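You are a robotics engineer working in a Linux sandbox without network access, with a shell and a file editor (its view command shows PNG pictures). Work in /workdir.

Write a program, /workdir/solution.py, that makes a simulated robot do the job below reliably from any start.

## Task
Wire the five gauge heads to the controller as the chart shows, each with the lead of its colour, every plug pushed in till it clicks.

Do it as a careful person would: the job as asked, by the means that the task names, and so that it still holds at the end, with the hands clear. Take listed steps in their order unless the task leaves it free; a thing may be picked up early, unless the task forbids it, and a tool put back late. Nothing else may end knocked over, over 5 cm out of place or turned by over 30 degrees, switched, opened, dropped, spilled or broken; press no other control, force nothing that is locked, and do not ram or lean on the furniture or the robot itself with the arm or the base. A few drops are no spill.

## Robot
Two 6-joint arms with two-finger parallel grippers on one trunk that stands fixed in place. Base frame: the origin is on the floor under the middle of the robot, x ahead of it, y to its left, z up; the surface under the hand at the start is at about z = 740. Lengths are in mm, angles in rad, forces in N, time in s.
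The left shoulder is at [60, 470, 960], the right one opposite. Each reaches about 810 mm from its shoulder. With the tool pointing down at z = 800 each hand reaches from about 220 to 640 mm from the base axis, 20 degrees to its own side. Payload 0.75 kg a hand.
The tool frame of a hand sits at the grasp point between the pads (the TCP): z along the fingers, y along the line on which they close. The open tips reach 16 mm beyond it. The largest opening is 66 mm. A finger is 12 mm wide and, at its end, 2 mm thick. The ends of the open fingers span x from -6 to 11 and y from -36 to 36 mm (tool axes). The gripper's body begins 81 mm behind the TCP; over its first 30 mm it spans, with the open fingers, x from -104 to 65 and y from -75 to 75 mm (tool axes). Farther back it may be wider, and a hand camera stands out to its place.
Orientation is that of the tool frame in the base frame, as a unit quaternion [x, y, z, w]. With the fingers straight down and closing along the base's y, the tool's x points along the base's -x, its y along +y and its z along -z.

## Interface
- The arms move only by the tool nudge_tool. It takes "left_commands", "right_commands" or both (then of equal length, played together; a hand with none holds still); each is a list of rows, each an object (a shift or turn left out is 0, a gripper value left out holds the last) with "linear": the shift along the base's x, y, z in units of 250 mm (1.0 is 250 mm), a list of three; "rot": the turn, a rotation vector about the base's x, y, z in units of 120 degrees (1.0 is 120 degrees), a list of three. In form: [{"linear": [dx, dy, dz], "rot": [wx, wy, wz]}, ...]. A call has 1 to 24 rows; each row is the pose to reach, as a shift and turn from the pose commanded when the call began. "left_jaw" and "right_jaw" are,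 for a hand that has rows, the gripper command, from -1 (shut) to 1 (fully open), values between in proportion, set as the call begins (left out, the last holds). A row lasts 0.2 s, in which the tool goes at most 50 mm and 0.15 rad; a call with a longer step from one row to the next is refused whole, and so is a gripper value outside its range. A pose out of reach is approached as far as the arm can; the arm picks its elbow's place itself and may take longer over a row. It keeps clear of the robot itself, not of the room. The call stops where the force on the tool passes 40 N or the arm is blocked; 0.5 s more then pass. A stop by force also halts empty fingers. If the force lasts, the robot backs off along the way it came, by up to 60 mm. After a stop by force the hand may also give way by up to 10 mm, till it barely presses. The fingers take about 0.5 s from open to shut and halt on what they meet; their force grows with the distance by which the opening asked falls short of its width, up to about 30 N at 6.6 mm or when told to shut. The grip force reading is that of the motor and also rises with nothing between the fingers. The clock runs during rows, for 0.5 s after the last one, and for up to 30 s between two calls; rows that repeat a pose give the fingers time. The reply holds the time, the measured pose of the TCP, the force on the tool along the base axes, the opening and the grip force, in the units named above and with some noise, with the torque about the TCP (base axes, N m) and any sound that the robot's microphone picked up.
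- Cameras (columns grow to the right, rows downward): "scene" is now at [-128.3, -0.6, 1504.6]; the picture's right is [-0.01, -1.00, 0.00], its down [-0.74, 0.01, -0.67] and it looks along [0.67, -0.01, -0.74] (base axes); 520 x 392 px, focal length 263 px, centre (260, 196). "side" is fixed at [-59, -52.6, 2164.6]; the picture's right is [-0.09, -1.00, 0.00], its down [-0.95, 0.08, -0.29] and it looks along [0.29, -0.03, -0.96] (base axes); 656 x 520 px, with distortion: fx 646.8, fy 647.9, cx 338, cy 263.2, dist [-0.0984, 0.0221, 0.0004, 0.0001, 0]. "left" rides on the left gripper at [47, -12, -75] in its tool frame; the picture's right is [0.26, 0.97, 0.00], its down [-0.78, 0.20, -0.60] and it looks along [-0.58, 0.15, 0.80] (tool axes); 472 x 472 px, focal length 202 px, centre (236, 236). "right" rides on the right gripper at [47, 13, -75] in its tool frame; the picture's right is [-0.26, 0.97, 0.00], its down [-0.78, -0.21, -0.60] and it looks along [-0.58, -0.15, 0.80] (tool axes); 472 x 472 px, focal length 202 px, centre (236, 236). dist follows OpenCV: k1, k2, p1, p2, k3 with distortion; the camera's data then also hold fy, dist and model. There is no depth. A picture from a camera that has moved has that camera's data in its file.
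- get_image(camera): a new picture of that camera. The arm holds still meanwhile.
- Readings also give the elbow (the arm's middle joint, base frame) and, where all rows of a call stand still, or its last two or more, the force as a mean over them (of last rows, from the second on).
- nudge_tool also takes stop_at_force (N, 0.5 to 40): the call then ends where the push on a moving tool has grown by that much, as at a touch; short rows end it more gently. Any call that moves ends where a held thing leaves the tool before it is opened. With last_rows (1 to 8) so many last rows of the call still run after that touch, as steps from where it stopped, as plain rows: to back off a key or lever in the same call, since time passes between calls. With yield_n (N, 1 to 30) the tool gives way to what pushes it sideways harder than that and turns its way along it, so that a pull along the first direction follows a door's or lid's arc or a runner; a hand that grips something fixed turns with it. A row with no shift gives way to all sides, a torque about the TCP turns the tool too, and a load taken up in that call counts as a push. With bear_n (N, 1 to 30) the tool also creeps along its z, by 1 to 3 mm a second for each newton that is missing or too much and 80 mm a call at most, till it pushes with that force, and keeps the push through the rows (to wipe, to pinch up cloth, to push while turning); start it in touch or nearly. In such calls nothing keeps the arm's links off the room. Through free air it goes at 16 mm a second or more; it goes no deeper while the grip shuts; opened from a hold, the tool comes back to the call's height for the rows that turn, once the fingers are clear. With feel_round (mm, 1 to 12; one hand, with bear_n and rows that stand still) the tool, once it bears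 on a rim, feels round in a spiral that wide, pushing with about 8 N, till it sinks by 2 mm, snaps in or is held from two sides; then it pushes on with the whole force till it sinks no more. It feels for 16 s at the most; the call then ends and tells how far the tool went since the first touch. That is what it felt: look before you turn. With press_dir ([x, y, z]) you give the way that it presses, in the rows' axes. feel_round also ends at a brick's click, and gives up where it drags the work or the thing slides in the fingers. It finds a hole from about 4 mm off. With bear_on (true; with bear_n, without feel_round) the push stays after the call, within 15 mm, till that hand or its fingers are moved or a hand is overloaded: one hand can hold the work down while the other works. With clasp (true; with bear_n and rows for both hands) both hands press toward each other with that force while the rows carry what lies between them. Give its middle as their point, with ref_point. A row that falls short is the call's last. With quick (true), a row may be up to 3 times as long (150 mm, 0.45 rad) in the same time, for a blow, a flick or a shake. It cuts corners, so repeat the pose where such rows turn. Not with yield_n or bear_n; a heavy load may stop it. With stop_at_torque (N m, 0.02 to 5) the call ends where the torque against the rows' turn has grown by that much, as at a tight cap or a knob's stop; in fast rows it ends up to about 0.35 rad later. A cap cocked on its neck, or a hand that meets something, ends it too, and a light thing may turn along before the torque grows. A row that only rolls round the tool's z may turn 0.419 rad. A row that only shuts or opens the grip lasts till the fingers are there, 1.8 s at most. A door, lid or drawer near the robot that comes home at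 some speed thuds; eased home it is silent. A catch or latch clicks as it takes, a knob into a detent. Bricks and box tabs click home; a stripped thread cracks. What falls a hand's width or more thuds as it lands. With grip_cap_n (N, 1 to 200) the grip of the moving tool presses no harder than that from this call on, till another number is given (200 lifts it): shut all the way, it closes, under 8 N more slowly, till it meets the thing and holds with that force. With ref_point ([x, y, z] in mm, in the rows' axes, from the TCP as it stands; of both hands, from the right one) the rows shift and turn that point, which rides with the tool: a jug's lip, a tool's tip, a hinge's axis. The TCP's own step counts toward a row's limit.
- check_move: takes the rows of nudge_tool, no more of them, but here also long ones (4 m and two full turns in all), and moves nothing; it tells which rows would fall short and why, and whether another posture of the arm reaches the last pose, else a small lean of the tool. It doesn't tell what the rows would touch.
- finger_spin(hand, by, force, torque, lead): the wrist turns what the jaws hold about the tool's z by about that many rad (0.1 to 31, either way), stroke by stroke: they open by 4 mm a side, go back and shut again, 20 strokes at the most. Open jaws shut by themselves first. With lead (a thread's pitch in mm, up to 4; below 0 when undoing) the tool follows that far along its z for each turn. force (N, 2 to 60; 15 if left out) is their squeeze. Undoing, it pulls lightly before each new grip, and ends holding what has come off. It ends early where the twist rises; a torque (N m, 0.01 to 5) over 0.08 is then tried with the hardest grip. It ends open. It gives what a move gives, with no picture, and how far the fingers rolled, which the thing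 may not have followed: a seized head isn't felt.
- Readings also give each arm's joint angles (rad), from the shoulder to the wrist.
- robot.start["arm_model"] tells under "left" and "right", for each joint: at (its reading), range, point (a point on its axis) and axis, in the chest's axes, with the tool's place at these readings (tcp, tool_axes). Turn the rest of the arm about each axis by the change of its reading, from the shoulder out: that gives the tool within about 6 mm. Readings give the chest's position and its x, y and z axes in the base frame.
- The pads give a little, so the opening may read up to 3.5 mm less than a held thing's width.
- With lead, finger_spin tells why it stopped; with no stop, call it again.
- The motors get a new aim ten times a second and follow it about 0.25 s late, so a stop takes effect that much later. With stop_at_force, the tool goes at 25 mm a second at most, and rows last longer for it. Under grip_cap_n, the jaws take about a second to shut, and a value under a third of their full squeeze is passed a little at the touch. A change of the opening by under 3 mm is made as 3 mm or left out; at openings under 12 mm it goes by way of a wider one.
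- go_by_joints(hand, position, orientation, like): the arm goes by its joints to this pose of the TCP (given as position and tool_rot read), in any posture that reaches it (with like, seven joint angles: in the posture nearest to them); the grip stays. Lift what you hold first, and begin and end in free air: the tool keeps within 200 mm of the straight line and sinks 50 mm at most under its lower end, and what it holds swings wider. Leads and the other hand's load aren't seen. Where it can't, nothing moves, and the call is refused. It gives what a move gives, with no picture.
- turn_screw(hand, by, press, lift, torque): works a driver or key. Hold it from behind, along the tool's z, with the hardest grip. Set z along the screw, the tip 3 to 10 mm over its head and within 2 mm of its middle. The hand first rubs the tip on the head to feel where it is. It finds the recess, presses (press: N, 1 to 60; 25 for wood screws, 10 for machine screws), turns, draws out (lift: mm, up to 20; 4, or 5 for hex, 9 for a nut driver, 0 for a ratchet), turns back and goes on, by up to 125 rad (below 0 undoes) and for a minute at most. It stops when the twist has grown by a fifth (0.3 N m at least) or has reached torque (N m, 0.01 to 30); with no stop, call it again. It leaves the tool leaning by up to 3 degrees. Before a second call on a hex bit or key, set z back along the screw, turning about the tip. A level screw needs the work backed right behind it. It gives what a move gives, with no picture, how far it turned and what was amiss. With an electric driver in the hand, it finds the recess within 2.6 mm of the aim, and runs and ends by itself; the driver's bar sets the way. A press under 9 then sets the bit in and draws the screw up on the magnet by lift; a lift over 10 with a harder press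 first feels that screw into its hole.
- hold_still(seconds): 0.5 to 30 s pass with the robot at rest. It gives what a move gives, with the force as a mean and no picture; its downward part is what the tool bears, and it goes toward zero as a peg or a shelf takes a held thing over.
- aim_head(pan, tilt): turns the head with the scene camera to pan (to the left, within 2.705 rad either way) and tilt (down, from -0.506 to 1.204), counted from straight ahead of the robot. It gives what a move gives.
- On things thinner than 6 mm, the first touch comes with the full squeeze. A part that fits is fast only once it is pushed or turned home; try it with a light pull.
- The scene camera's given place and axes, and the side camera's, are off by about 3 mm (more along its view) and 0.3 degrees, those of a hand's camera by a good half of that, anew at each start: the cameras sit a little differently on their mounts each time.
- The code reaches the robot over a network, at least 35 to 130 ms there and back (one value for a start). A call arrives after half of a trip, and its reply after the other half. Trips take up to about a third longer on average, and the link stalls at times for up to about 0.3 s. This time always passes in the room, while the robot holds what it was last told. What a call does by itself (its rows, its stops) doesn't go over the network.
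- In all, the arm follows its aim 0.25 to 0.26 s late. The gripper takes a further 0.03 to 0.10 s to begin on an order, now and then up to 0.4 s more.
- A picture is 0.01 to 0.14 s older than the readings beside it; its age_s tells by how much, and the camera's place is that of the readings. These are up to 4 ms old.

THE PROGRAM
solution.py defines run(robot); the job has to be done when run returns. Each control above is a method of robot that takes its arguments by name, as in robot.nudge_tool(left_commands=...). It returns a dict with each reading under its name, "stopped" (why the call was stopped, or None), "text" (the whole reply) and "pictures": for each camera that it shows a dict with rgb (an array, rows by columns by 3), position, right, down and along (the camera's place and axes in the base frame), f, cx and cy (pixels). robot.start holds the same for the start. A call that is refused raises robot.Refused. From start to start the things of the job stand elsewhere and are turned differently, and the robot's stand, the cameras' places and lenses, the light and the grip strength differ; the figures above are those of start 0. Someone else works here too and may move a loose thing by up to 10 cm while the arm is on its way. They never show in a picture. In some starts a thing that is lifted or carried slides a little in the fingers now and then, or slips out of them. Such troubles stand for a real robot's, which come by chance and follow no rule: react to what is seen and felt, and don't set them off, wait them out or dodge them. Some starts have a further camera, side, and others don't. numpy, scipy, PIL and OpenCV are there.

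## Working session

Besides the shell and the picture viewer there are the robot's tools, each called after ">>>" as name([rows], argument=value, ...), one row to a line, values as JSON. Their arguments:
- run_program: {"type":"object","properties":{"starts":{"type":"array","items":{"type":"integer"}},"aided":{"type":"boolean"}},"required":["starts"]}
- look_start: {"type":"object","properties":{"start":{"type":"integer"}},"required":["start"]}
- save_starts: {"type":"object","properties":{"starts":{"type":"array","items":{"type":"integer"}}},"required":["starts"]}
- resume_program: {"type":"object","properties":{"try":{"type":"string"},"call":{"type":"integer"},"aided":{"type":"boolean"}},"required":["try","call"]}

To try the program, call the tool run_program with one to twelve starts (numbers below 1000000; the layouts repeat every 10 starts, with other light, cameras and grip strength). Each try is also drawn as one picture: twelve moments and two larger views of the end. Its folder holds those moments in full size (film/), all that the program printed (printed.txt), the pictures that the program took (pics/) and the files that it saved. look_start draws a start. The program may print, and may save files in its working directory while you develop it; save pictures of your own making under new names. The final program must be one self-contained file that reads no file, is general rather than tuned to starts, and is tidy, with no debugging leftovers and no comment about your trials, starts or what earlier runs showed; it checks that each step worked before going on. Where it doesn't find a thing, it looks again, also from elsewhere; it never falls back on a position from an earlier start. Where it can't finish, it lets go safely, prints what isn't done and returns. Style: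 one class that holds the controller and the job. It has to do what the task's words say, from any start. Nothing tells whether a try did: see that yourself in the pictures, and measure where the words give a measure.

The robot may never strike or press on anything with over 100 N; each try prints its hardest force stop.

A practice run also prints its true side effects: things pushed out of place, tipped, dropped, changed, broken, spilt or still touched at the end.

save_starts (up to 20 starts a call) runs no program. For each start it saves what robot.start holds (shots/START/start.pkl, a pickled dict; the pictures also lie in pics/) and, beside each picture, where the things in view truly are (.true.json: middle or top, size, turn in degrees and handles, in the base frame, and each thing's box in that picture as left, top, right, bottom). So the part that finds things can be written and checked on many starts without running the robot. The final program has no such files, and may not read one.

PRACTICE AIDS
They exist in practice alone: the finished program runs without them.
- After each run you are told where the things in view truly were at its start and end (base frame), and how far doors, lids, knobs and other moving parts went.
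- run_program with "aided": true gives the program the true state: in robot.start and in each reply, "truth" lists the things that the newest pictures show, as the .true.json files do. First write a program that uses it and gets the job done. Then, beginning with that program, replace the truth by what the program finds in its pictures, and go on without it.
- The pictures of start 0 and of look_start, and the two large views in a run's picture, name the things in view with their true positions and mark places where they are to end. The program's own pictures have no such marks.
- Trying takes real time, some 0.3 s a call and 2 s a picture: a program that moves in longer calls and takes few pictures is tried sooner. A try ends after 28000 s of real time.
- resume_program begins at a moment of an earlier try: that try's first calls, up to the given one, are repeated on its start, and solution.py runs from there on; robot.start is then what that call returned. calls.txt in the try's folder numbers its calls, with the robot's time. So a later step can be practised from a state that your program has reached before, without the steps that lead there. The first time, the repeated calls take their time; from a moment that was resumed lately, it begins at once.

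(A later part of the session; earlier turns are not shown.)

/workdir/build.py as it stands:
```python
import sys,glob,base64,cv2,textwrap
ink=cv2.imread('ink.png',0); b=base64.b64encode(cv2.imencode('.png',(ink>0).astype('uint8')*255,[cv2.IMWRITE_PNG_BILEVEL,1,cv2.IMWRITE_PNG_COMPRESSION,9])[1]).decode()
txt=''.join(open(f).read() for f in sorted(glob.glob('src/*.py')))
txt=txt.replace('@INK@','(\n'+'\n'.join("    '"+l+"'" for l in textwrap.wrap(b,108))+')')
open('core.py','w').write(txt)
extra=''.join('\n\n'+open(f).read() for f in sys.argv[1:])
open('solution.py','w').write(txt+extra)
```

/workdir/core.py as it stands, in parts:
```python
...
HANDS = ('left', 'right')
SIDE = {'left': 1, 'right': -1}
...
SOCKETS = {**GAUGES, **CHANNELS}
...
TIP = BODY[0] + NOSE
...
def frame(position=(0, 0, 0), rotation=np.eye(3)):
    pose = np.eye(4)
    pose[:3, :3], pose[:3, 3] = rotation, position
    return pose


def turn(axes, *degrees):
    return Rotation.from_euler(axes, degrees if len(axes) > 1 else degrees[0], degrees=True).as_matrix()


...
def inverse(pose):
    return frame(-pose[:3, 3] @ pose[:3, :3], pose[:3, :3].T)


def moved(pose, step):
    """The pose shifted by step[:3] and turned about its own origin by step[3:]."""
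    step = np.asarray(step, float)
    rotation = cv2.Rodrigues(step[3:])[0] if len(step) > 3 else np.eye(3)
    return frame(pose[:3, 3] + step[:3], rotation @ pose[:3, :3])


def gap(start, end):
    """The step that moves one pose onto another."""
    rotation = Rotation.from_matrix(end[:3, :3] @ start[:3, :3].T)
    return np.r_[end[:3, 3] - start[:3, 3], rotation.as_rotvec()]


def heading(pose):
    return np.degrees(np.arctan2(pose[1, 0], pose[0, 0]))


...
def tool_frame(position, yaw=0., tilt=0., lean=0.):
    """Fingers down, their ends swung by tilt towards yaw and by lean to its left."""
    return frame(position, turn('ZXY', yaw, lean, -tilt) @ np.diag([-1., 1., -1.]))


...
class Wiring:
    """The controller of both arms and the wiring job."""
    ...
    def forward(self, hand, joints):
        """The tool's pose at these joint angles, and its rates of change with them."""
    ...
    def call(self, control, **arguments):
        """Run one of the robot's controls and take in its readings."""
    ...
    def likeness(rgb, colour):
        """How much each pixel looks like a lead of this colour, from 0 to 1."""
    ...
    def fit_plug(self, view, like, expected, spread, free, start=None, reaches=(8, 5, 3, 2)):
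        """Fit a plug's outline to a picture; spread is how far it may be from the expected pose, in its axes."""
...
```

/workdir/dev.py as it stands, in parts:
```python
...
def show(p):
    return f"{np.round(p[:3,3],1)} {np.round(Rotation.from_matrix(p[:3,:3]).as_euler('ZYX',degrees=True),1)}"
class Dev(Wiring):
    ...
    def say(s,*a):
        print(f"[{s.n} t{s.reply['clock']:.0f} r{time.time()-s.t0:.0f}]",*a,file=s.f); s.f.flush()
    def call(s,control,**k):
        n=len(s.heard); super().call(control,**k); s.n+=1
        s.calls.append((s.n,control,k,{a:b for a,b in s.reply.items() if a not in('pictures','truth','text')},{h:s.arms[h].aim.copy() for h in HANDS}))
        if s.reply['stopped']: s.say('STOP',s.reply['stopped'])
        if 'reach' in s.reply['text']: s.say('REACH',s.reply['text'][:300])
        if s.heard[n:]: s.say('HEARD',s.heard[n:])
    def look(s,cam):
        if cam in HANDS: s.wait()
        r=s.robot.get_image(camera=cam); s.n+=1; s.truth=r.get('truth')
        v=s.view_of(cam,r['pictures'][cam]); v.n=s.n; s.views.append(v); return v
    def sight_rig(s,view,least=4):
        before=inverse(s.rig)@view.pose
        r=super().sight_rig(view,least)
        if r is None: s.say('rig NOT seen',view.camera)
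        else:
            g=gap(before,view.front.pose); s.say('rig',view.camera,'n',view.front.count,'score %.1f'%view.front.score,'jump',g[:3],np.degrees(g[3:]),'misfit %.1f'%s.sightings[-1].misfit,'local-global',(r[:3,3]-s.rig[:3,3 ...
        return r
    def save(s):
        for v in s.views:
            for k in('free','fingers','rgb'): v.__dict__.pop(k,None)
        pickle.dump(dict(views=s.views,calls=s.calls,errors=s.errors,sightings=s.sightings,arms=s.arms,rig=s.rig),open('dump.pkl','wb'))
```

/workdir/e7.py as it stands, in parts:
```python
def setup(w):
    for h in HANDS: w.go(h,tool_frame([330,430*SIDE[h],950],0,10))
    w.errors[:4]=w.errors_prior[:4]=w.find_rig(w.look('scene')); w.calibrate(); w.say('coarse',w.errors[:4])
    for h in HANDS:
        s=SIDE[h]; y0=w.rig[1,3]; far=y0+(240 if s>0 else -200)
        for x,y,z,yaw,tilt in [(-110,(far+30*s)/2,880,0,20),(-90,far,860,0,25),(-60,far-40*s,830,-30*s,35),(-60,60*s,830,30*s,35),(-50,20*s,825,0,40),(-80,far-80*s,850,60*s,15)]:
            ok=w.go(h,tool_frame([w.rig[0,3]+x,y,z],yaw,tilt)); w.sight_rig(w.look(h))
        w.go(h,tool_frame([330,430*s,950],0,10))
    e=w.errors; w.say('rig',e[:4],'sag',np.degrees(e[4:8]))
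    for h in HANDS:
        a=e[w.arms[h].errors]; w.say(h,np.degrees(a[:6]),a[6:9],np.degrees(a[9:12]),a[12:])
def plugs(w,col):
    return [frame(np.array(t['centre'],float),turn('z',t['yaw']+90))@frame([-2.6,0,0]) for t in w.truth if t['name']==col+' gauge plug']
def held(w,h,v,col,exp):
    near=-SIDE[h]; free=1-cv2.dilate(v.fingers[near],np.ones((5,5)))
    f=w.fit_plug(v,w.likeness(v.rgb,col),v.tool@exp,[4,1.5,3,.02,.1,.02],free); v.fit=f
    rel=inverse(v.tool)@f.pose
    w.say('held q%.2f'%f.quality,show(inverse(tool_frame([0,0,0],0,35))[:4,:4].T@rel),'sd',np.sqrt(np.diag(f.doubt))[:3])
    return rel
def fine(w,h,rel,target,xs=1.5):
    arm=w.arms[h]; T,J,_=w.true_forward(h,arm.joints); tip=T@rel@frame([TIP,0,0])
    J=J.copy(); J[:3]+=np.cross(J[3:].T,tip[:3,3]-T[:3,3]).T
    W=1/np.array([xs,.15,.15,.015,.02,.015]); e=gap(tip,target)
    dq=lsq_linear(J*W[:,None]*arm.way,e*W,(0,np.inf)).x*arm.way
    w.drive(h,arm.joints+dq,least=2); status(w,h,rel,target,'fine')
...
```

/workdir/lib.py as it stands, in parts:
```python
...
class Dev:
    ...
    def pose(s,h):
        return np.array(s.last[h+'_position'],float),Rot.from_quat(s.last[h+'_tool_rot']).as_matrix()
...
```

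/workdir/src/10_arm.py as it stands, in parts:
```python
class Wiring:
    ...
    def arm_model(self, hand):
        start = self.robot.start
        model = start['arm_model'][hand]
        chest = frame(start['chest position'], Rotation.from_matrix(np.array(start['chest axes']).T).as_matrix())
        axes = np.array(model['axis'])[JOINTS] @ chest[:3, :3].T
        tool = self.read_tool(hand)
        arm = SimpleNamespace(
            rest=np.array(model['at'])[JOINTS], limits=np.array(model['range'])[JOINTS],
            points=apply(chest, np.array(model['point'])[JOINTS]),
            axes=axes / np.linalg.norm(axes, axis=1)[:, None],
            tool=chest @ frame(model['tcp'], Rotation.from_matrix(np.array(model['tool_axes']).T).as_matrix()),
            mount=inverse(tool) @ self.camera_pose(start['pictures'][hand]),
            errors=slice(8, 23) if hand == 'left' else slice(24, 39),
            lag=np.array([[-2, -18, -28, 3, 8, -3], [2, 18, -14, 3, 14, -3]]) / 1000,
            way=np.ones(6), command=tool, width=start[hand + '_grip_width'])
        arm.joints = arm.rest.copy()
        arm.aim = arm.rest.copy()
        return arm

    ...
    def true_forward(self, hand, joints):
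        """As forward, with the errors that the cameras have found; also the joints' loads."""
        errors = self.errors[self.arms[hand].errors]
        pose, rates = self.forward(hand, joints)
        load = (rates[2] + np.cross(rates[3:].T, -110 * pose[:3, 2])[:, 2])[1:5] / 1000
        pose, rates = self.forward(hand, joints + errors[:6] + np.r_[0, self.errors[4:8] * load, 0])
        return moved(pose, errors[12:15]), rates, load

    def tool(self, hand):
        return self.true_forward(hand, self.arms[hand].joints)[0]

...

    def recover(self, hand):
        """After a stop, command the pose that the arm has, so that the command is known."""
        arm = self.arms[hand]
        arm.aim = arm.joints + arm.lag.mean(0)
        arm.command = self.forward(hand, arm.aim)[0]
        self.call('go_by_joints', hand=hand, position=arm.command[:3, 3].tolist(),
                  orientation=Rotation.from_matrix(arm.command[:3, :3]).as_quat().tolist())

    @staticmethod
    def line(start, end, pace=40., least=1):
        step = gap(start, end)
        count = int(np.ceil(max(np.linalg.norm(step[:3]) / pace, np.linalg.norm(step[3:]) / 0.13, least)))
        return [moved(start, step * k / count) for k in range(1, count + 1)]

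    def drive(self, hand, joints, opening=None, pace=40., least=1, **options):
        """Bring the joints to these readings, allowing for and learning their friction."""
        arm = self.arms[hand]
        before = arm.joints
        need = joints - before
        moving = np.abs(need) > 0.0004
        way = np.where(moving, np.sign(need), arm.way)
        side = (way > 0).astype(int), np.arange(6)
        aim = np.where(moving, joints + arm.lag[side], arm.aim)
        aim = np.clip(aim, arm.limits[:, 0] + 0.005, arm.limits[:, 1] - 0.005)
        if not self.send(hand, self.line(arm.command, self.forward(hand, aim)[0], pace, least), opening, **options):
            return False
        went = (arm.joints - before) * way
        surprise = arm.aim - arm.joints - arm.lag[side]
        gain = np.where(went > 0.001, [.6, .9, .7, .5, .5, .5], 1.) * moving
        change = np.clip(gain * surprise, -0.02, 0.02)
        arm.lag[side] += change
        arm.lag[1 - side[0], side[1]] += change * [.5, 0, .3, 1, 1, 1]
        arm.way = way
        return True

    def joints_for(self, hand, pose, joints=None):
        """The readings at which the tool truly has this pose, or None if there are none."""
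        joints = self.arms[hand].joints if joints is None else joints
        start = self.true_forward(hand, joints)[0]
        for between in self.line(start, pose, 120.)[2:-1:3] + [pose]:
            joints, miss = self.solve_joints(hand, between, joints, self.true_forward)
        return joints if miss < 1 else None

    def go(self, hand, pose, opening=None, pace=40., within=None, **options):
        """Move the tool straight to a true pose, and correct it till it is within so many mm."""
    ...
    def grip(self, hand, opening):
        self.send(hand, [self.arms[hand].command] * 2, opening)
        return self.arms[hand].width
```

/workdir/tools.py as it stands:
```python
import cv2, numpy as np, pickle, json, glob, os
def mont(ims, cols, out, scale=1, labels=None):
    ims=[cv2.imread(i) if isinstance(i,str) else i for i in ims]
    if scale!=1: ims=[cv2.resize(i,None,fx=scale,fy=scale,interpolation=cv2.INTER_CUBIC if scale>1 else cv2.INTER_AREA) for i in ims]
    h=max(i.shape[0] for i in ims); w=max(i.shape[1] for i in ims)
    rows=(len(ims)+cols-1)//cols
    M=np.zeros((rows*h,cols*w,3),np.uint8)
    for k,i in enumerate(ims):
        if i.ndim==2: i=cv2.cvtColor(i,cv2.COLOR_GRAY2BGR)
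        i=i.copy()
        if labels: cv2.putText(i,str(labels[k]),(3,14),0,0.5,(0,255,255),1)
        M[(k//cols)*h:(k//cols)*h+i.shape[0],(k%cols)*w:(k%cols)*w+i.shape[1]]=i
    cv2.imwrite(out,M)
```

```bash
cd /workdir && python - <<'EOF'
import pickle,numpy as np
rec=pickle.load(open('runs/010_start2/rec.pkl','rb'))
f=lambda v,k=1:' '.join(f'{x*k:5.1f}' for x in v)
for y,mode,k,(g,lag,F,t),b,q in rec:
    if k==0: print(y,mode,q.round(2))
    if y==60 and k>2: print(f(g[:3]),'|',f(g[3:],1000),'| lag',f(lag,1000),'| F',f(F[:3]),f(F[3:],10),'' if b is None else '| '+f((b-g)[:3]))
for y in(60,250):
  for mode in['n1','n4','gbj','zero','small']:
    G=np.array([r[3][0] for r in rec if r[0]==y and r[1]==mode][4:]); print(y,mode,np.diff(G,axis=0).std(0)[:3].round(2))
EOF
```

```text
60 n1 [ 1.03  0.66  1.51 -0.77  0.79  1.53]
 -3.2   4.3   1.9 |   3.3  -0.9 -10.8 | lag  -0.9  19.5 -31.1   9.6  10.2  -3.0 | F -10.2  14.7   3.4   2.5  -0.9   1.2 |   0.2  -0.3   0.2
 -3.8   4.2   2.1 |   4.6  -0.9  -8.2 | lag  -1.8  21.0 -32.7   8.5   9.6  -3.7 | F -10.6  13.5   3.7   1.7  -0.8   0.6 
 -4.1   4.1   1.7 |   4.6  -0.9  -8.2 | lag  -2.4  20.2 -33.0   9.4   9.8  -4.6 | F -10.4  13.9   4.0   2.1  -0.3   1.6 
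 -4.5   4.1   1.6 |   4.6  -0.9  -8.2 | lag  -3.2  20.6 -34.3  10.3   9.9  -6.5 | F -10.0  14.5   3.8   2.3  -0.3   1.1 
 -4.0   3.1   2.4 |   3.3  -0.9 -10.8 | lag  -2.8  20.4 -30.8   8.1  10.5  -2.3 | F -10.0  16.1   2.9   0.5  -0.4  -0.3 |   0.2  -0.2   0.1
 -4.4   3.3   1.6 |   3.3  -0.9 -10.8 | lag  -3.3  19.5 -32.1   9.2  10.9  -4.6 | F -10.1  14.3   3.8   0.6  -0.4   0.0 
 -4.4   3.1   1.6 |   1.4   1.0 -11.4 | lag  -3.0  19.3 -31.4   7.2  11.5  -3.0 | F -10.6  14.9   3.8   0.1  -0.7  -0.2 
 -5.4   2.7   0.9 |   3.3   1.0 -10.8 | lag  -5.2  18.9 -33.5   9.4  11.8  -7.2 | F -10.8  15.5   2.8   0.0  -0.4  -0.4 
 -5.1   3.4   1.4 |   3.3   1.0 -10.8 | lag  -4.0  21.0 -35.5   9.0  12.2  -6.8 | F -10.7  15.1   3.6   0.0  -0.7  -0.6 |   0.2  -0.2   0.2
 -4.5   2.5   1.3 |   1.4   1.0 -11.4 | lag  -3.7  18.5 -31.5   8.5  12.9  -5.5 | F -10.9  16.0   2.6  -0.7  -1.1  -1.1 
 -4.2   2.6   1.2 |   1.4   1.0 -11.4 | lag  -2.9  18.3 -31.4   7.8  13.7  -4.2 | F -11.0  15.5   1.8  -0.5  -0.7  -0.6 
60 n4 [ 1.03  0.66  1.51 -0.77  0.78  1.54]
 -3.8   4.3   1.8 |  -1.0  -0.5  -9.0 | lag  -1.1  22.5 -37.2  11.6  16.3 -10.0 | F  -9.5  14.7   2.6   2.3   0.0   1.2 |   0.4   0.0   0.1
 -3.6   4.9   2.0 |  -1.0  -2.4  -9.0 | lag  -0.0  23.7 -38.9  12.2  16.9  -8.9 | F -10.1  13.2   2.9   2.4  -0.2   1.3 
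 -2.9   3.0   3.0 |  -2.3  -2.4 -11.5 | lag  -0.4  22.0 -32.2   9.8  16.7  -3.9 | F -10.5  15.6   2.8  -0.4  -0.6  -0.8 
 -4.3   3.0   2.1 |  -2.3  -2.4 -11.5 | lag  -3.0  21.8 -35.5  12.2  16.9  -9.3 | F -10.7  14.7   2.9   0.1  -0.5   0.1 
 -3.8   3.2   2.1 |  -2.3  -2.4 -11.5 | lag  -1.9  21.4 -34.7  11.7  17.1  -8.8 | F -10.5  15.1   2.6   0.3  -0.4   0.6 |   0.3  -0.2   0.2
 -3.7   3.7   2.2 |  -2.3  -2.4 -11.5 | lag  -1.1  22.7 -37.0  12.5  18.0  -8.0 | F -10.4  15.0   3.5   1.2  -0.6   0.4 
 -3.5   2.8   2.3 |  -2.3  -2.4 -11.5 | lag  -1.4  21.1 -33.5  10.5  17.7  -6.7 | F  -8.8  13.3   3.5   0.8  -0.2   0.4 
 -3.7   3.4   1.2 |  -2.3  -2.4 -11.5 | lag  -1.3  20.0 -35.4  12.0  18.5  -8.5 | F -10.2  15.2   2.2   1.0  -0.7   0.0 
 -4.6   4.2   1.5 |  -2.3  -2.4 -11.5 | lag  -1.8  23.7 -41.2  12.9  19.3 -10.7 | F  -9.2  14.8   3.5   0.9  -0.7   0.2 |   0.2  -0.2   0.2
 -4.0   2.8   2.2 |  -4.8  -2.4 -10.2 | lag  -1.8  22.2 -36.0  10.5  19.3  -8.9 | F -10.7  15.7   3.2  -1.1  -1.0  -1.0 
 -4.1   3.1   1.3 |  -4.2  -2.4 -12.1 | lag  -1.5  21.6 -37.7  10.9  20.8  -9.2 | F -10.8  15.1   3.9  -0.5  -0.8  -0.4 
60 gbj [ 1.03  0.69  1.48 -0.76  0.8   1.52]
 -4.0   3.7  -8.3 |  16.1  12.3   1.0 | lag  -2.6  -8.7 -10.3  -3.6  -3.9  -0.7 | F  -9.9  16.7   2.3  -1.6  -1.1  -1.1 |   0.2  -0.2   0.1
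 -3.5   3.7  -8.0 |  17.4  12.3   3.5 | lag  -1.6  -9.1  -8.1  -5.5  -5.2   1.1 | F -10.1  16.2   3.7  -1.7  -1.0  -1.2 
 -4.2   3.3  -8.0 |  15.5  12.3   2.9 | lag  -2.8  -8.4  -9.1  -5.6  -4.6   0.2 | F -10.2  15.7   3.6  -1.9  -1.0  -2.0 
 -3.8   3.1  -8.0 |  16.1  12.3   1.0 | lag  -2.4  -9.4  -7.6  -5.3  -4.3   1.7 | F -10.5  16.5   2.7  -2.6  -0.9  -2.2 
 -4.5   2.8  -8.2 |  16.1  12.3   1.0 | lag  -3.8  -8.7  -9.4  -4.5  -3.7   0.0 | F -11.1  15.7   2.5  -2.8  -0.9  -2.5 |   0.3  -0.2   0.1
 -4.2   3.4  -8.1 |  17.4  12.3   3.5 | lag  -3.0  -8.7  -9.3  -4.1  -5.4  -0.5 | F -11.3  16.8   2.2  -1.6  -1.0  -1.8 
 -4.0   3.1  -8.5 |  16.1  12.3   1.0 | lag  -2.8  -9.8  -8.4  -3.9  -3.9  -0.1 | F -11.0  15.8   3.5  -2.4  -0.7  -2.2 
 -4.1   2.9  -8.3 |  16.1  12.3   1.0 | lag  -3.0 -10.1  -6.8  -5.3  -5.6   2.0 | F -11.2  16.3   2.7  -2.8  -1.0  -2.3 
 -4.6   3.8  -8.5 |  17.4  12.3   3.5 | lag  -3.4  -7.1 -14.0  -0.4  -3.2  -5.2 | F  -8.1  11.6   3.1   2.6   0.9   2.6 |   0.2  -0.2   0.1
 -4.6   4.9  -8.7 |  14.9  10.4   4.8 | lag  -2.6  -5.6 -18.3   2.7  -1.3 -10.6 | F -10.8  14.9   4.1   2.8   0.5   2.2 
 -4.1   4.3  -7.9 |  14.9  10.4   4.8 | lag  -2.4  -4.9 -16.8   3.1  -0.9  -9.3 | F -10.6  15.2   2.7   2.0  -0.2   1.1 
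60 zero [ 1.03  0.68  1.5  -0.76  0.8   1.53]
 -4.6   3.9  -6.6 |  12.4  11.2  -2.3 | lag  -2.9  -1.9 -18.1  -1.6   2.6  -2.4 | F  -6.5   7.5   3.0   2.6   0.6   2.6 |   0.2  -0.1   0.0
 -4.3   3.7  -6.6 |  12.4  11.2  -2.3 | lag  -2.6  -2.3 -17.3  -1.4   2.9  -2.3 | F  -4.4   7.0   4.3   2.2   0.7   2.1 
 -4.0   3.7  -6.7 |  12.4  11.2  -2.3 | lag  -2.2  -3.1 -16.2  -1.4   2.7  -2.1 | F  -4.7   6.7   4.5   2.3   1.1   2.1 
 -4.0   3.6  -6.7 |  12.4  11.2  -2.3 | lag  -2.2  -3.0 -16.7  -0.2   3.9  -2.6 | F  -4.4   6.5   4.3   1.8   1.0   1.7 
 -3.9   3.5  -6.7 |  12.4  11.2  -2.3 | lag  -2.2  -3.2 -16.4  -0.2   4.0  -2.5 | F  -3.8   5.5   4.2   2.2   0.6   1.9 |   0.1   0.0   0.0
 -3.7   3.4  -6.8 |  11.8  11.2  -0.4 | lag  -1.9  -4.0 -15.4  -0.4   3.9  -3.2 | F  -3.7   5.3   3.6   1.6   1.0   1.5 
 -3.7   3.4  -6.8 |  11.8  11.2  -0.4 | lag  -1.9  -4.0 -15.4  -0.4   3.9  -3.2 | F  -3.2   5.4   3.5   1.6   0.9   1.2 
 -3.6   3.4  -6.8 |  11.8  11.2  -0.4 | lag  -1.8  -4.2 -14.9  -0.5   3.7  -3.1 | F  -3.3   4.2   3.8   1.4   0.6   1.4 
 -3.6   3.3  -6.9 |  11.8  11.2  -0.4 | lag  -1.8  -4.5 -14.7  -0.5   3.8  -3.1 | F  -3.8   4.4   2.8   1.5   0.3   1.4 |   0.1   0.0   0.0
 -3.5   3.3  -7.0 |  11.8  11.2  -0.4 | lag  -1.7  -4.8 -14.6  -0.4   4.0  -3.1 | F  -3.6   4.3   3.0   1.4   0.7   1.0 
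 -3.5   3.3  -7.0 |  11.8  11.2  -0.4 | lag  -1.7  -4.8 -14.6  -0.4   4.0  -3.1 | F  -3.5   3.0   2.6   1.6   0.5   1.4 
60 small [ 1.03  0.66  1.5  -0.76  0.8   1.53]
 -3.6   3.4  -6.8 |  16.9  11.7   6.2 | lag  -3.1  -7.7  -7.0  -4.8  -8.7  -1.1 | F  -7.5  11.5   2.3   0.8  -0.5   0.3 |   0.2  -0.1   0.1
 -3.7   2.8  -6.6 |  17.5  11.7   4.3 | lag  -3.6  -8.4  -4.8  -6.0  -9.2   1.3 | F  -9.7  15.5   3.5  -1.2  -0.5  -0.9 
 -4.2   2.6  -6.6 |  17.5  11.7   4.3 | lag  -4.7  -7.7  -6.2  -5.1  -9.0  -0.6 | F  -6.4  10.2   3.4   0.8   0.5   0.6 
 -3.6   3.6  -7.4 |  16.9  11.7   6.2 | lag  -2.8  -8.4  -7.7  -4.2  -8.1  -2.6 | F  -6.3   8.8   3.9   2.7   0.7   2.7 
 -4.2   3.5  -7.3 |  16.9  11.7   6.2 | lag  -4.0  -7.7  -8.7  -3.6  -8.5  -4.4 | F  -6.7   9.9   3.1   1.9   0.5   1.6 |   0.1  -0.1   0.0
 -4.6   3.4  -7.3 |  16.9  11.7   6.2 | lag  -4.8  -7.1 -10.3  -2.6  -7.4  -6.3 | F  -7.7   9.6   3.8   1.8   0.4   1.9 
 -4.4   4.3  -7.9 |  18.8  11.7   6.8 | lag  -3.7  -7.6 -11.4  -2.1  -7.8  -5.6 | F  -8.6  13.3   3.0   2.1  -0.2   1.3 
 -4.0   4.7  -7.9 |  18.2  11.7   8.7 | lag  -2.8  -7.0 -12.5  -1.2  -7.2  -7.6 | F  -7.9  11.7   2.5   3.3   0.4   2.7 
 -4.6   4.6  -7.8 |  16.9  11.7   6.2 | lag  -3.9  -5.8 -14.7  -0.2  -6.3  -9.0 | F  -7.7  10.1   4.1   3.1   0.3   2.6 |   0.2  -0.2   0.0
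 -4.3   4.4  -8.5 |  19.4  11.7   4.9 | lag  -3.5  -8.2 -12.8  -0.0  -6.2  -5.7 | F  -8.6  14.4   3.3   2.0   0.0   0.8 
 -3.9   4.4  -8.3 |  19.4  11.7   4.9 | lag  -2.7  -8.2 -11.7  -1.0  -6.4  -4.4 | F -10.2  14.1   3.0   1.2  -0.6   0.2 
250 n1 [ 0.72  0.3   2.17 -1.16  0.43  1.75]
250 n4 [ 0.73  0.3   2.18 -1.16  0.43  1.75]
250 gbj [ 0.72  0.3   2.17 -1.15  0.43  1.74]
250 zero [ 0.73  0.3   2.17 -1.14  0.44  1.74]
250 small [ 0.73  0.3   2.18 -1.16  0.43  1.75]
60 n1 [0.49 0.5  0.49]
60 n4 [0.66 0.91 0.7 ]
60 gbj [0.44 0.59 0.33]
60 zero [0.1  0.05 0.05]
60 small [0.46 0.45 0.37]
250 n1 [0.61 0.71 0.8 ]
250 n4 [0.63 0.74 0.81]
250 gbj [0.41 0.31 0.26]
250 zero [0.07 0.09 0.05]
250 small [0.32 0.58 0.28]
```

```bash
cd /workdir
cat > t16.py <<'EOF'
from tools import *
from core import *
from scipy.optimize import least_squares
np.set_printoptions(precision=2,suppress=True,linewidth=200)
st=pickle.load(open('shots/2/start.pkl','rb')); w=Wiring(SimpleNamespace(start=st))
rec=pickle.load(open('runs/010_start2/rec.pkl','rb'))
S=np.array([1e-3]*3+[1]*3)
for y in(60,250):
  for i,(yy,mode,k,(g,lag,F,t),b,q) in enumerate(rec):
    if yy==y and mode in('gbj','zero','small') and k%3==1:
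        J=w.forward('left',q)[1]*S[:,None]; print(y,mode,'tau',J.T@np.array(F),'lag',lag*1000)
D=pickle.load(open('runs/009_start2/dump.pkl','rb'))
C=D['calls']
for a,b in zip(C,C[1:]):
    n,c,k,r,_=a; aim=b[4]['left']
    if 66<=n<=87:
        w.robot=SimpleNamespace(x=lambda:dict(r,text='')); w.call('x'); q=w.arms['left'].joints
        J=w.forward('left',q)[1]*S[:,None]; print(n,'tau',J.T@np.r_[r['left_wrist_force'],r['left_moment']],'lag',(aim-q)*1000)
EOF
python t16.py
```

```text
60 gbj tau [-1.81  1.29  5.61  0.82  3.2  -0.03] lag [-2.46 -9.1  -8.17 -5.32 -5.59  1.77]
60 gbj tau [-1.79  0.48  4.98  0.66  3.14  0.  ] lag [-1.61 -9.1  -8.11 -5.48 -5.25  1.08]
60 gbj tau [-1.16  1.05  5.24  0.82  2.92 -0.05] lag [-3.78 -8.74 -9.4  -4.55 -3.75  0.03]
60 gbj tau [-1.49  1.01  5.29  0.76  3.08 -0.03] lag [ -3.01 -10.13  -6.75  -5.34  -5.57   1.99]
60 gbj tau [-1.78  1.25  5.28  0.68  3.45 -0.02] lag [ -2.38  -4.93 -16.84   3.13  -0.92  -9.31]
60 zero tau [-0.25 -0.33  2.77  0.57  2.12  0.05] lag [ -3.08  -1.41 -19.35  -1.66   2.05  -2.36]
60 zero tau [-0.92 -0.93  1.7   0.21  1.72  0.05] lag [ -2.6   -2.31 -17.32  -1.37   2.89  -2.29]
60 zero tau [-0.61 -1.11  1.18  0.14  1.4   0.03] lag [ -2.16  -3.18 -16.42  -0.17   4.    -2.52]
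60 zero tau [-0.3  -1.15  0.78  0.12  1.05  0.04] lag [ -1.77  -4.23 -14.93  -0.47   3.68  -3.05]
60 zero tau [ 0.22 -0.63  0.84  0.23  0.83  0.02] lag [ -1.68  -4.75 -14.58  -0.4    3.98  -3.08]
60 small tau [-1.68  0.45  4.29  0.59  2.81  0.03] lag [-3.49 -6.07 -9.98 -4.8  -9.13 -1.92]
60 small tau [-1.56  0.37  4.81  0.7   3.01 -0.  ] lag [-3.57 -8.39 -4.85 -5.99 -9.21  1.34]
60 small tau [-1.02  0.08  3.16  0.49  2.27  0.02] lag [-4.04 -7.75 -8.7  -3.6  -8.54 -4.42]
60 small tau [-1.33  0.81  4.18  0.65  2.83  0.03] lag [ -2.77  -7.04 -12.54  -1.25  -7.24  -7.61]
60 small tau [-1.05  0.74  4.85  0.73  3.02 -0.05] lag [ -2.72  -8.24 -11.65  -1.    -6.43  -4.36]
250 gbj tau [-0.77  0.17  4.03  0.52  1.69 -0.05] lag [ -1.32  -0.76 -15.63   6.49   0.43  -7.7 ]
250 gbj tau [-0.7   0.29  4.14  0.53  1.68 -0.05] lag [ -1.38  -3.65 -12.96  -2.14  -2.07   1.28]
250 gbj tau [-0.62 -0.17  3.89  0.5   1.72 -0.03] lag [ -0.99  -2.23 -15.49  -0.69  -1.25  -1.67]
250 gbj tau [-0.47  0.08  3.96  0.5   1.66 -0.05] lag [ -2.22  -2.76 -14.78  -1.63  -3.42  -0.11]
250 gbj tau [-0.63 -0.16  3.91  0.49  1.78 -0.02] lag [ -1.45  -4.53 -11.16  -5.06  -4.01   4.5 ]
250 zero tau [-0.63  0.02  3.67  0.46  1.47 -0.08] lag [-2.43 -3.2  -9.95 -5.83 -3.58  3.07]
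250 zero tau [-0.36 -0.03  2.76  0.39  1.09 -0.03] lag [-2.4  -3.83 -7.17 -7.27 -3.36  3.97]
250 zero tau [-0.02  0.02  2.26  0.3   0.78 -0.06] lag [-2.42 -4.92 -5.2  -7.68 -3.41  3.4 ]
250 zero tau [-0.26 -0.46  1.39  0.15  0.73 -0.05] lag [-2.41 -5.29 -4.16 -7.37 -3.64  3.4 ]
250 zero tau [ 0.04 -0.67  0.8   0.09  0.47 -0.03] lag [-1.36 -5.58 -3.35 -6.81 -1.99  4.26]
250 small tau [-0.2  -0.06  3.91  0.64  1.42  0.01] lag [ -4.87  -5.1  -11.72   4.68  -4.81  -8.91]
250 small tau [-0.57  0.3   4.08  0.58  1.55 -0.02] lag [ -4.84  -2.76 -14.53   5.53  -5.69  -8.78]
250 small tau [-0.08  0.21  3.42  0.47  1.25 -0.06] lag [ -4.87  -4.36 -12.69   6.47  -4.61 -10.26]
250 small tau [-0.37  0.36  3.94  0.57  1.41 -0.02] lag [ -6.13  -3.8  -11.43   1.42  -5.88  -4.51]
250 small tau [-0.84  0.15  4.06  0.52  1.7  -0.04] lag [ -3.48  -4.09 -12.47   5.85  -3.66  -6.51]
66 tau [-0.92  0.15  4.09  0.58  1.09 -0.08] lag [  2.23  27.53 -26.07  -2.28  16.44  17.92]
67 tau [-0.45 -1.21  2.92  0.55  1.04  0.06] lag [  1.04  22.94 -24.24   2.84  14.27   8.17]
68 tau [-0.28 -0.93  2.44  0.51  0.73  0.09] lag [ -1.37  24.87 -25.55   7.66  11.25  -0.06]
69 tau [-0.92 -0.98  1.77  0.26  1.16  0.  ] lag [  1.31  24.31 -24.55  11.84  11.6   -3.76]
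71 tau [-0.61 -0.37  3.58  0.61  1.48  0.04] lag [  2.02  27.83 -26.35  -7.43  11.55  10.78]
72 tau [-0.57 -0.23  3.86  0.6   1.53 -0.03] lag [  1.5   29.99 -29.56 -10.42  11.75  13.32]
73 tau [-0.22 -1.66  4.14  0.76  1.59  0.05] lag [ -0.81  30.77 -33.14  -6.37  13.88   4.17]
74 tau [ 0.02 -1.45  6.54  1.07  2.03 -0.02] lag [ -4.95  34.21 -40.11  -4.19  11.88  -2.8 ]
75 tau [ 0.5  -1.13  8.45  1.46  2.27 -0.01] lag [ -7.52  30.54 -42.67  -5.27  10.88  -5.9 ]
76 tau [ 1.24 -1.02  7.8   1.56  2.02  0.13] lag [ -8.93  25.14 -43.91  -5.39  11.31  -6.28]
77 tau [ 1.42 -0.69  7.41  1.47  1.82  0.1 ] lag [ -8.82  22.25 -43.6    3.26  10.9  -11.9 ]
79 tau [ 1.04  0.67  9.68  1.62  2.29 -0.09] lag [-11.68  25.76 -50.56   4.74  11.01 -13.22]
80 tau [ 1.5   1.51 10.94  1.87  2.33 -0.1 ] lag [-12.76  20.78 -50.66   1.24  10.5  -12.52]
81 tau [ 1.43  2.19 12.    2.04  2.41 -0.1 ] lag [-13.24  14.13 -47.39  -8.38  10.06  -4.42]
82 tau [ 1.22  2.05 11.57  1.95  2.51 -0.11] lag [-15.43  12.59 -50.74  -4.52   9.68 -11.02]
83 tau [ 1.66  3.15 12.32  2.09  2.45 -0.12] lag [-16.79  10.6  -52.94  -2.43   9.49 -14.3 ]
84 tau [ 1.66  4.22 13.28  2.24  2.58 -0.12] lag [-16.92   9.74 -53.66 -11.21  11.19  -5.58]
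85 tau [ 2.4   4.68 13.88  2.37  2.42 -0.12] lag [-17.41   9.03 -56.86  -9.23  12.85  -9.15]
86 tau [ 2.6   4.36 13.57  2.33  2.41 -0.13] lag [-18.34   6.82 -57.97  -8.76  13.02  -9.56]
87 tau [0.19 3.53 9.85 1.59 2.14 0.13] lag [-16.4    5.49 -56.61  -4.5   13.79 -13.68]
```

```bash
cd /workdir && python - <<'EOF'
s=open('src/10_arm.py').read()
a=s.index("    def recover(self"); b=s.index("    @staticmethod\n    def line")
s=s[:a]+'''    def aim_at(self, hand, aim):
        """Command these joint angles, near the present ones; tell whether the arm went unstopped."""
        arm = self.arms[hand]
        arm.aim = np.clip(aim, arm.limits[:, 0] + 0.005, arm.limits[:, 1] - 0.005)
        arm.command = self.forward(hand, arm.aim)[0]
        self.call('go_by_joints', hand=hand, position=arm.command[:3, 3].tolist(), like=np.insert(arm.aim, 2, 0).tolist(),
                  orientation=Rotation.from_matrix(arm.command[:3, :3]).as_quat().tolist())
        return not self.reply['stopped']

    def recover(self, hand):
        """Command the pose that the arm has, so that it presses on nothing and the command is known."""
        arm = self.arms[hand]
        self.aim_at(hand, arm.joints + arm.lag.mean(0))

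'''+s[b:]
s=s.replace("lag=np.array([[-2, -18, -28, 3, 8, -3], [2, 18, -14, 3, 14, -3]]) / 1000","lag=np.array([[-2, -40, -12, 0, -3, 0], [2, -5, 0, 0, -3, 0]]) / 1000")
s=s.replace("gain = np.where(went > 0.001, [.6, .9, .7, .5, .5, .5], 1.) * moving","gain = np.where(went > 0.001, [.5, .7, .5, .3, .3, .3], [.7, 1, .7, .3, .3, .3]) * moving")
open('src/10_arm.py','w').write(s)
s=open('dev.py').read()
s=s.replace("{h:s.arms[h].aim.copy() for h in HANDS}","{h:s.arms[h].joints.copy() for h in HANDS}")
open('dev.py','w').write(s)
s=open('e7.py').read()
s=s[:s.index('def fine')].replace("    for h in HANDS: w.go(h,tool_frame([330,430*SIDE[h],950],0,10))\n","    for h in HANDS: w.recover(h); w.go(h,tool_frame([330,430*SIDE[h],950],0,10))\n").replace("def setup(w):","def setup(w,hands=HANDS):").replace("    for h in HANDS:\n        s=SIDE","    for h in hands:\n        s=SIDE")
s=s.replace("show(inverse(tool_frame([0,0,0],0,35))[:4,:4].T@rel)","show(tool_frame([0,0,0],0,35)@rel)")
s+='''
def status(w,h,rel,tag):
    tip=w.tool(h)@rel@frame([TIP,0,0]); g=gap(w.sock,tip); a=w.arms[h]
    w.say(tag,'tip',g[:3],np.degrees(g[3:]).round(1),'F',w.reply[h+'_wrist_force'],'lag',((a.aim-a.joints)*1000).round(0)); return g
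def pick(w,h,col,plug):
    G=tool_frame([-5,0,12.5],0,35)
    w.go(h,moved(plug@G,[0,0,110]),opening=50); w.go(h,moved(plug@G,[0,0,40])); v=w.look(h)
    f=w.fit_plug(v,w.likeness(v.rgb,col),plug,[8,8,4,.03,.05,.1],v.free,reaches=(14,8,5,3,2)); v.fit=f; w.say('table',show(plug),'fit',show(f.pose),f.quality)
    plug=frame(np.r_[f.pose[:2,3],747],turn('z',heading(f.pose)))
    w.go(h,moved(plug@G,[0,0,14]),opening=34); w.go(h,plug@G,pace=6,within=1.2); w.say('down',gap(plug@G,w.tool(h)),w.reply[h+'_wrist_force'])
    rel=inverse(w.tool(h))@plug; rel[1,3]=0
    w.say('grip',w.grip(h,0)); held(w,h,w.look(h),col,rel); w.go(h,moved(w.tool(h),[0,0,70])); return held(w,h,w.look(h),col,rel)
'''
open('ecommon.py','w').write(s)
EOF
cat > e9.py <<'EOF'
def run(robot):
    w=Dev(robot)
    try:
        h='left'; arm=w.arms[h]; setup(w,[h]); w.look('scene')
        col,plug=min([(c,p) for c in('red','green','yellow','blue') for p in plugs(w,c) if p[1,3]>100],key=lambda a:abs(a[1][0,3]-370)+abs(a[1][1,3]-250)*.5)
        rel0=rel=pick(w,h,col,plug); name='C'
        w.sock=w.rig@frame([0,SOCKETS[name],0]); at=lambda x,y=0,z=0:w.sock@frame([x-TIP,y,z])@inverse(rel)
        w.go(h,at(-70,0,30))
        for x,z in [(-35,25),(-28,0)]:
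            w.go(h,at(x,0,z),within=3); v=w.look(h); r=w.sight_rig(v); rel=held(w,h,v,col,rel0)
            if r is not None: w.sock=r@frame([0,SOCKETS[name],0])
        def approach(y,z,xs,log=False):
            w.go(h,at(xs[0],y,z),pace=4); lag=arm.aim-arm.joints
            for x in xs[1:]:
                w.aim_at(h,w.joints_for(h,at(x,y,z))+lag); lag=lag+.65*(arm.aim-arm.joints-lag)
                if log: status(w,h,rel,'  app')
            return lag
        def force_dir():
            T,J,_=w.true_forward(h,arm.joints); tip=(T@rel@frame([TIP,0,0]))[:3,3]
            return (J[0]+np.cross(J[3:].T,tip-T[:3,3])[:,0])/1000/np.array([220,220,340,600,600,600])
        lag=approach(6,0,[-18,-14,-10,-7,-5,-3.5,-2,-.5,1],True); status(w,h,rel,'miss'); base=arm.aim.copy(); c=force_dir(); w.say('c',c*1e4)
        for F in (5,10,15):
            w.aim_at(h,base+F*c); g=status(w,h,rel,f'F{F}')
        xc=g[0]; v=w.look(h); w.sight_rig(v); held(w,h,v,col,rel0)
        rng=np.random.default_rng(int(robot.start['pictures']['scene']['f']*10))
        offs=[(0,0),(0,1),(0,-1),(1,0),(-1,0),(0,2),(0,-2),(2,0),(-2,0),(1.4,1.4),(-1.4,-1.4),(0,3),(0,-3),(0,0)]
        for k,(y,z) in enumerate(offs):
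            w.go(h,moved(w.tool(h),[-22,0,0]),pace=6); v=w.look(h); w.sight_rig(v); rel=held(w,h,v,col,rel0)
            lag=approach(y,z,xc+np.array([-13,-9.5,-6.5,-3.5,-1]),k==0); g0=status(w,h,rel,'before')
            w.aim_at(h,w.joints_for(h,at(xc+2,y,z))+lag); g1=status(w,h,rel,'  in')
            w.aim_at(h,w.joints_for(h,at(xc+4,y,z))+lag); g2=status(w,h,rel,'  in')
            w.say('TRIAL',(y,z),'at',g0[1:3],g1[1:3],'depth %.1f'%(g2[0]-xc),g2[1:3])
        F=0; g=g2; n=len(w.heard)
        for k in range(14):
            w.aim_at(h,w.joints_for(h,at(min(g[0],xc+11)+2,0,0))+lag+F*c); g1=status(w,h,rel,f'push F{F}')
            if g1[0]-g[0]<.8: F+=5
            g=g1
            if len(w.heard)>n or w.reply['stopped'] or F>35: w.say(w.reply['text'][:200]); break
        v=w.look(h); w.sight_rig(v); rel2=held(w,h,v,col,rel); status(w,h,rel2,'end'); w.say([t for t in w.truth if t['name']==col+' gauge plug'])
        w.recover(h); w.grip(h,30); w.go(h,moved(w.tool(h),[-10,0,40])); v=w.look(h); w.say([t for t in w.truth if t['name']==col+' gauge plug'])
    except Exception: w.say(traceback.format_exc()); print('ERR')
    w.save()
EOF
python build.py dev.py ecommon.py e9.py
```

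```text
(no output)
```

>>> run_program(starts=[2,5,8], aided=true)

```text
start 2: the program ran to its end; ended at 213 s after 221 calls; force stops 0; side effects: none; picture: runs/011_start2/film.png
truly, at the start (base frame, mm): red gauge lead middle [342.0, -136.0, 744.0]; red gauge plug middle [343.0, 139.0, 747.0], turned 1.0 degrees; red gauge plug middle [351.0, -411.0, 747.0], turned -178.0 degrees; blue gauge lead middle [225.0, -98.0, 743.0]; blue gauge plug middle [205.0, 178.0, 747.0], turned 4.0 degrees; blue gauge plug middle [245.0, -374.0, 747.0], turned -176.0 degrees; yellow gauge lead middle [452.0, -117.0, 743.0]; yellow gauge plug middle [429.0, 158.0, 747.0], turned 5.0 degrees; yellow gauge plug middle [475.0, -393.0, 747.0], turned -175.0 degrees; green gauge lead middle [358.0, -18.0, 744.0]; green gauge plug middle [352.0, 257.0, 747.0], turned 4.0 degrees; green gauge plug middle [370.0, -293.0, 747.0], turned -175.0 degrees; white gauge lead middle [290.0, -135.0, 743.0]; white gauge plug middle [289.0, 141.0, 747.0], turned 0.0 degrees; white gauge plug middle [291.0, -412.0, 747.0], turned -180.0 degrees
truly, at the end (base frame, mm): red gauge lead middle [341.0, -135.0, 744.0]; red gauge plug middle [343.0, 141.0, 747.0], turned 1.0 degrees; red gauge plug middle [351.0, -411.0, 747.0], turned -178.0 degrees; blue gauge lead middle [225.0, -98.0, 743.0]; blue gauge plug middle [205.0, 178.0, 747.0], turned 4.0 degrees; blue gauge plug middle [245.0, -374.0, 747.0], turned -176.0 degrees; yellow gauge lead middle [452.0, -117.0, 743.0]; yellow gauge plug middle [429.0, 158.0, 747.0], turned 5.0 degrees; yellow gauge plug middle [475.0, -393.0, 747.0], turned -175.0 degrees; green gauge lead middle [368.0, -51.0,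 754.0]; green gauge plug middle [502.0, 110.0, 795.0], turned -90.0 degrees; green gauge plug middle [371.0, -307.0, 747.0], turned 178.0 degrees; white gauge lead middle [290.0, -135.0, 743.0]; white gauge plug middle [289.0, 141.0, 747.0], turned 0.0 degrees; white gauge plug middle [291.0, -412.0, 747.0], turned -180.0 degrees; wiring chart middle [735.0, -91.0, 873.0], turned -87.0 degrees

start 5: the program ran to its end; ended at 207 s after 218 calls; force stops 0; side effects: none; picture: runs/011_start5/film.png
truly, at the start (base frame, mm): red gauge lead middle [365.0, -101.0, 743.0]; red gauge plug middle [357.0, 175.0, 747.0], turned 2.0 degrees; red gauge plug middle [374.0, -378.0, 747.0], turned -179.0 degrees; blue gauge lead middle [268.0, -88.0, 743.0]; blue gauge plug middle [263.0, 187.0, 747.0], turned 3.0 degrees; blue gauge plug middle [290.0, -362.0, 747.0], turned -175.0 degrees; yellow gauge lead middle [478.0, 45.0, 743.0]; yellow gauge plug middle [467.0, 321.0, 747.0], turned 2.0 degrees; yellow gauge plug middle [490.0, -231.0, 747.0], turned -178.0 degrees; green gauge lead middle [401.0, 23.0, 743.0]; green gauge plug middle [414.0, 298.0, 747.0], turned -3.0 degrees; green gauge plug middle [396.0, -253.0, 747.0], turned 178.0 degrees; white gauge lead middle [326.0, -4.0, 743.0]; white gauge plug middle [346.0, 270.0, 747.0], turned -12.0 degrees; white gauge plug middle [266.0, -267.0, 747.0], turned 152.0 degrees
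truly, at the end (base frame, mm): red gauge lead middle [379.0, -89.0, 754.0]; red gauge plug middle [503.0, 110.0, 795.0], turned -90.0 degrees; red gauge plug middle [374.0, -358.0, 747.0], turned -174.0 degrees; blue gauge lead middle [268.0, -88.0, 743.0]; blue gauge plug middle [263.0, 187.0, 747.0], turned 3.0 degrees; blue gauge plug middle [290.0, -362.0, 747.0], turned -175.0 degrees; yellow gauge lead middle [478.0, 45.0, 743.0]; yellow gauge plug middle [467.0, 321.0, 747.0], turned 2.0 degrees; yellow gauge plug middle [490.0, -231.0, 747.0], turned -178.0 degrees; green gauge lead middle [401.0, 23.0, 743.0]; green gauge plug middle [414.0, 298.0, 747.0], turned -3.0 degrees; green gauge plug middle [396.0, -253.0, 747.0], turned 178.0 degrees; white gauge lead middle [326.0, -4.0, 743.0]; white gauge plug middle [346.0, 270.0, 747.0], turned -12.0 degrees; white gauge plug middle [266.0, -267.0, 747.0], turned 152.0 degrees; wiring chart middle [753.0, 73.0, 873.0], turned -82.0 degrees

start 8: the program ran to its end; ended at 222 s after 218 calls; force stops 1, the hardest at 40 N; side effects: none; picture: runs/011_start8/film.png
truly, at the start (base frame, mm): red gauge lead middle [415.0, -61.0, 748.0]; red gauge plug middle [470.0, 206.0, 747.0], turned -1.0 degrees; red gauge plug middle [336.0, -326.0, 749.0], turned 166.0 degrees; blue gauge lead middle [264.0, -78.0, 744.0]; blue gauge plug middle [306.0, 194.0, 747.0], turned -6.0 degrees; blue gauge plug middle [254.0, -351.0, 747.0], turned -175.0 degrees; yellow gauge lead middle [424.0, 50.0, 743.0]; yellow gauge plug middle [420.0, 325.0, 747.0], turned 0.0 degrees; yellow gauge plug middle [426.0, -224.0, 747.0], turned 174.0 degrees; green gauge lead middle [356.0, 55.0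, 743.0]; green gauge plug middle [354.0, 332.0, 747.0], turned 0.0 degrees; green gauge plug middle [356.0, -222.0, 747.0], turned 179.0 degrees; white gauge lead middle [270.0, -54.0, 743.0]; white gauge plug middle [267.0, 218.0, 747.0], turned -5.0 degrees; white gauge plug middle [291.0, -325.0, 747.0], turned 175.0 degrees
truly, at the end (base frame, mm): red gauge lead middle [417.0, -63.0, 748.0]; red gauge plug middle [471.0, 206.0, 747.0], turned -1.0 degrees; red gauge plug middle [336.0, -327.0, 749.0], turned 162.0 degrees; blue gauge lead middle [264.0, -78.0, 743.0]; blue gauge plug middle [306.0, 194.0, 747.0], turned -6.0 degrees; blue gauge plug middle [254.0, -352.0, 747.0], turned -175.0 degrees; yellow gauge lead middle [424.0, 50.0, 743.0]; yellow gauge plug middle [420.0, 325.0, 747.0], turned 0.0 degrees; yellow gauge plug middle [426.0, -224.0, 747.0], turned 174.0 degrees; green gauge lead middle [341.0, -7.0, 756.0]; green gauge plug middle [502.0, 110.0, 795.0], turned -90.0 degrees; green gauge plug middle [359.0, -238.0, 747.0], turned 177.0 degrees; white gauge lead middle [270.0, -54.0, 743.0]; white gauge plug middle [267.0, 218.0, 747.0], turned -5.0 degrees; white gauge plug middle [291.0, -325.0, 747.0], turned 175.0 degrees; wiring chart middle [744.0, 26.0, 873.0], turned -86.0 degrees
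```

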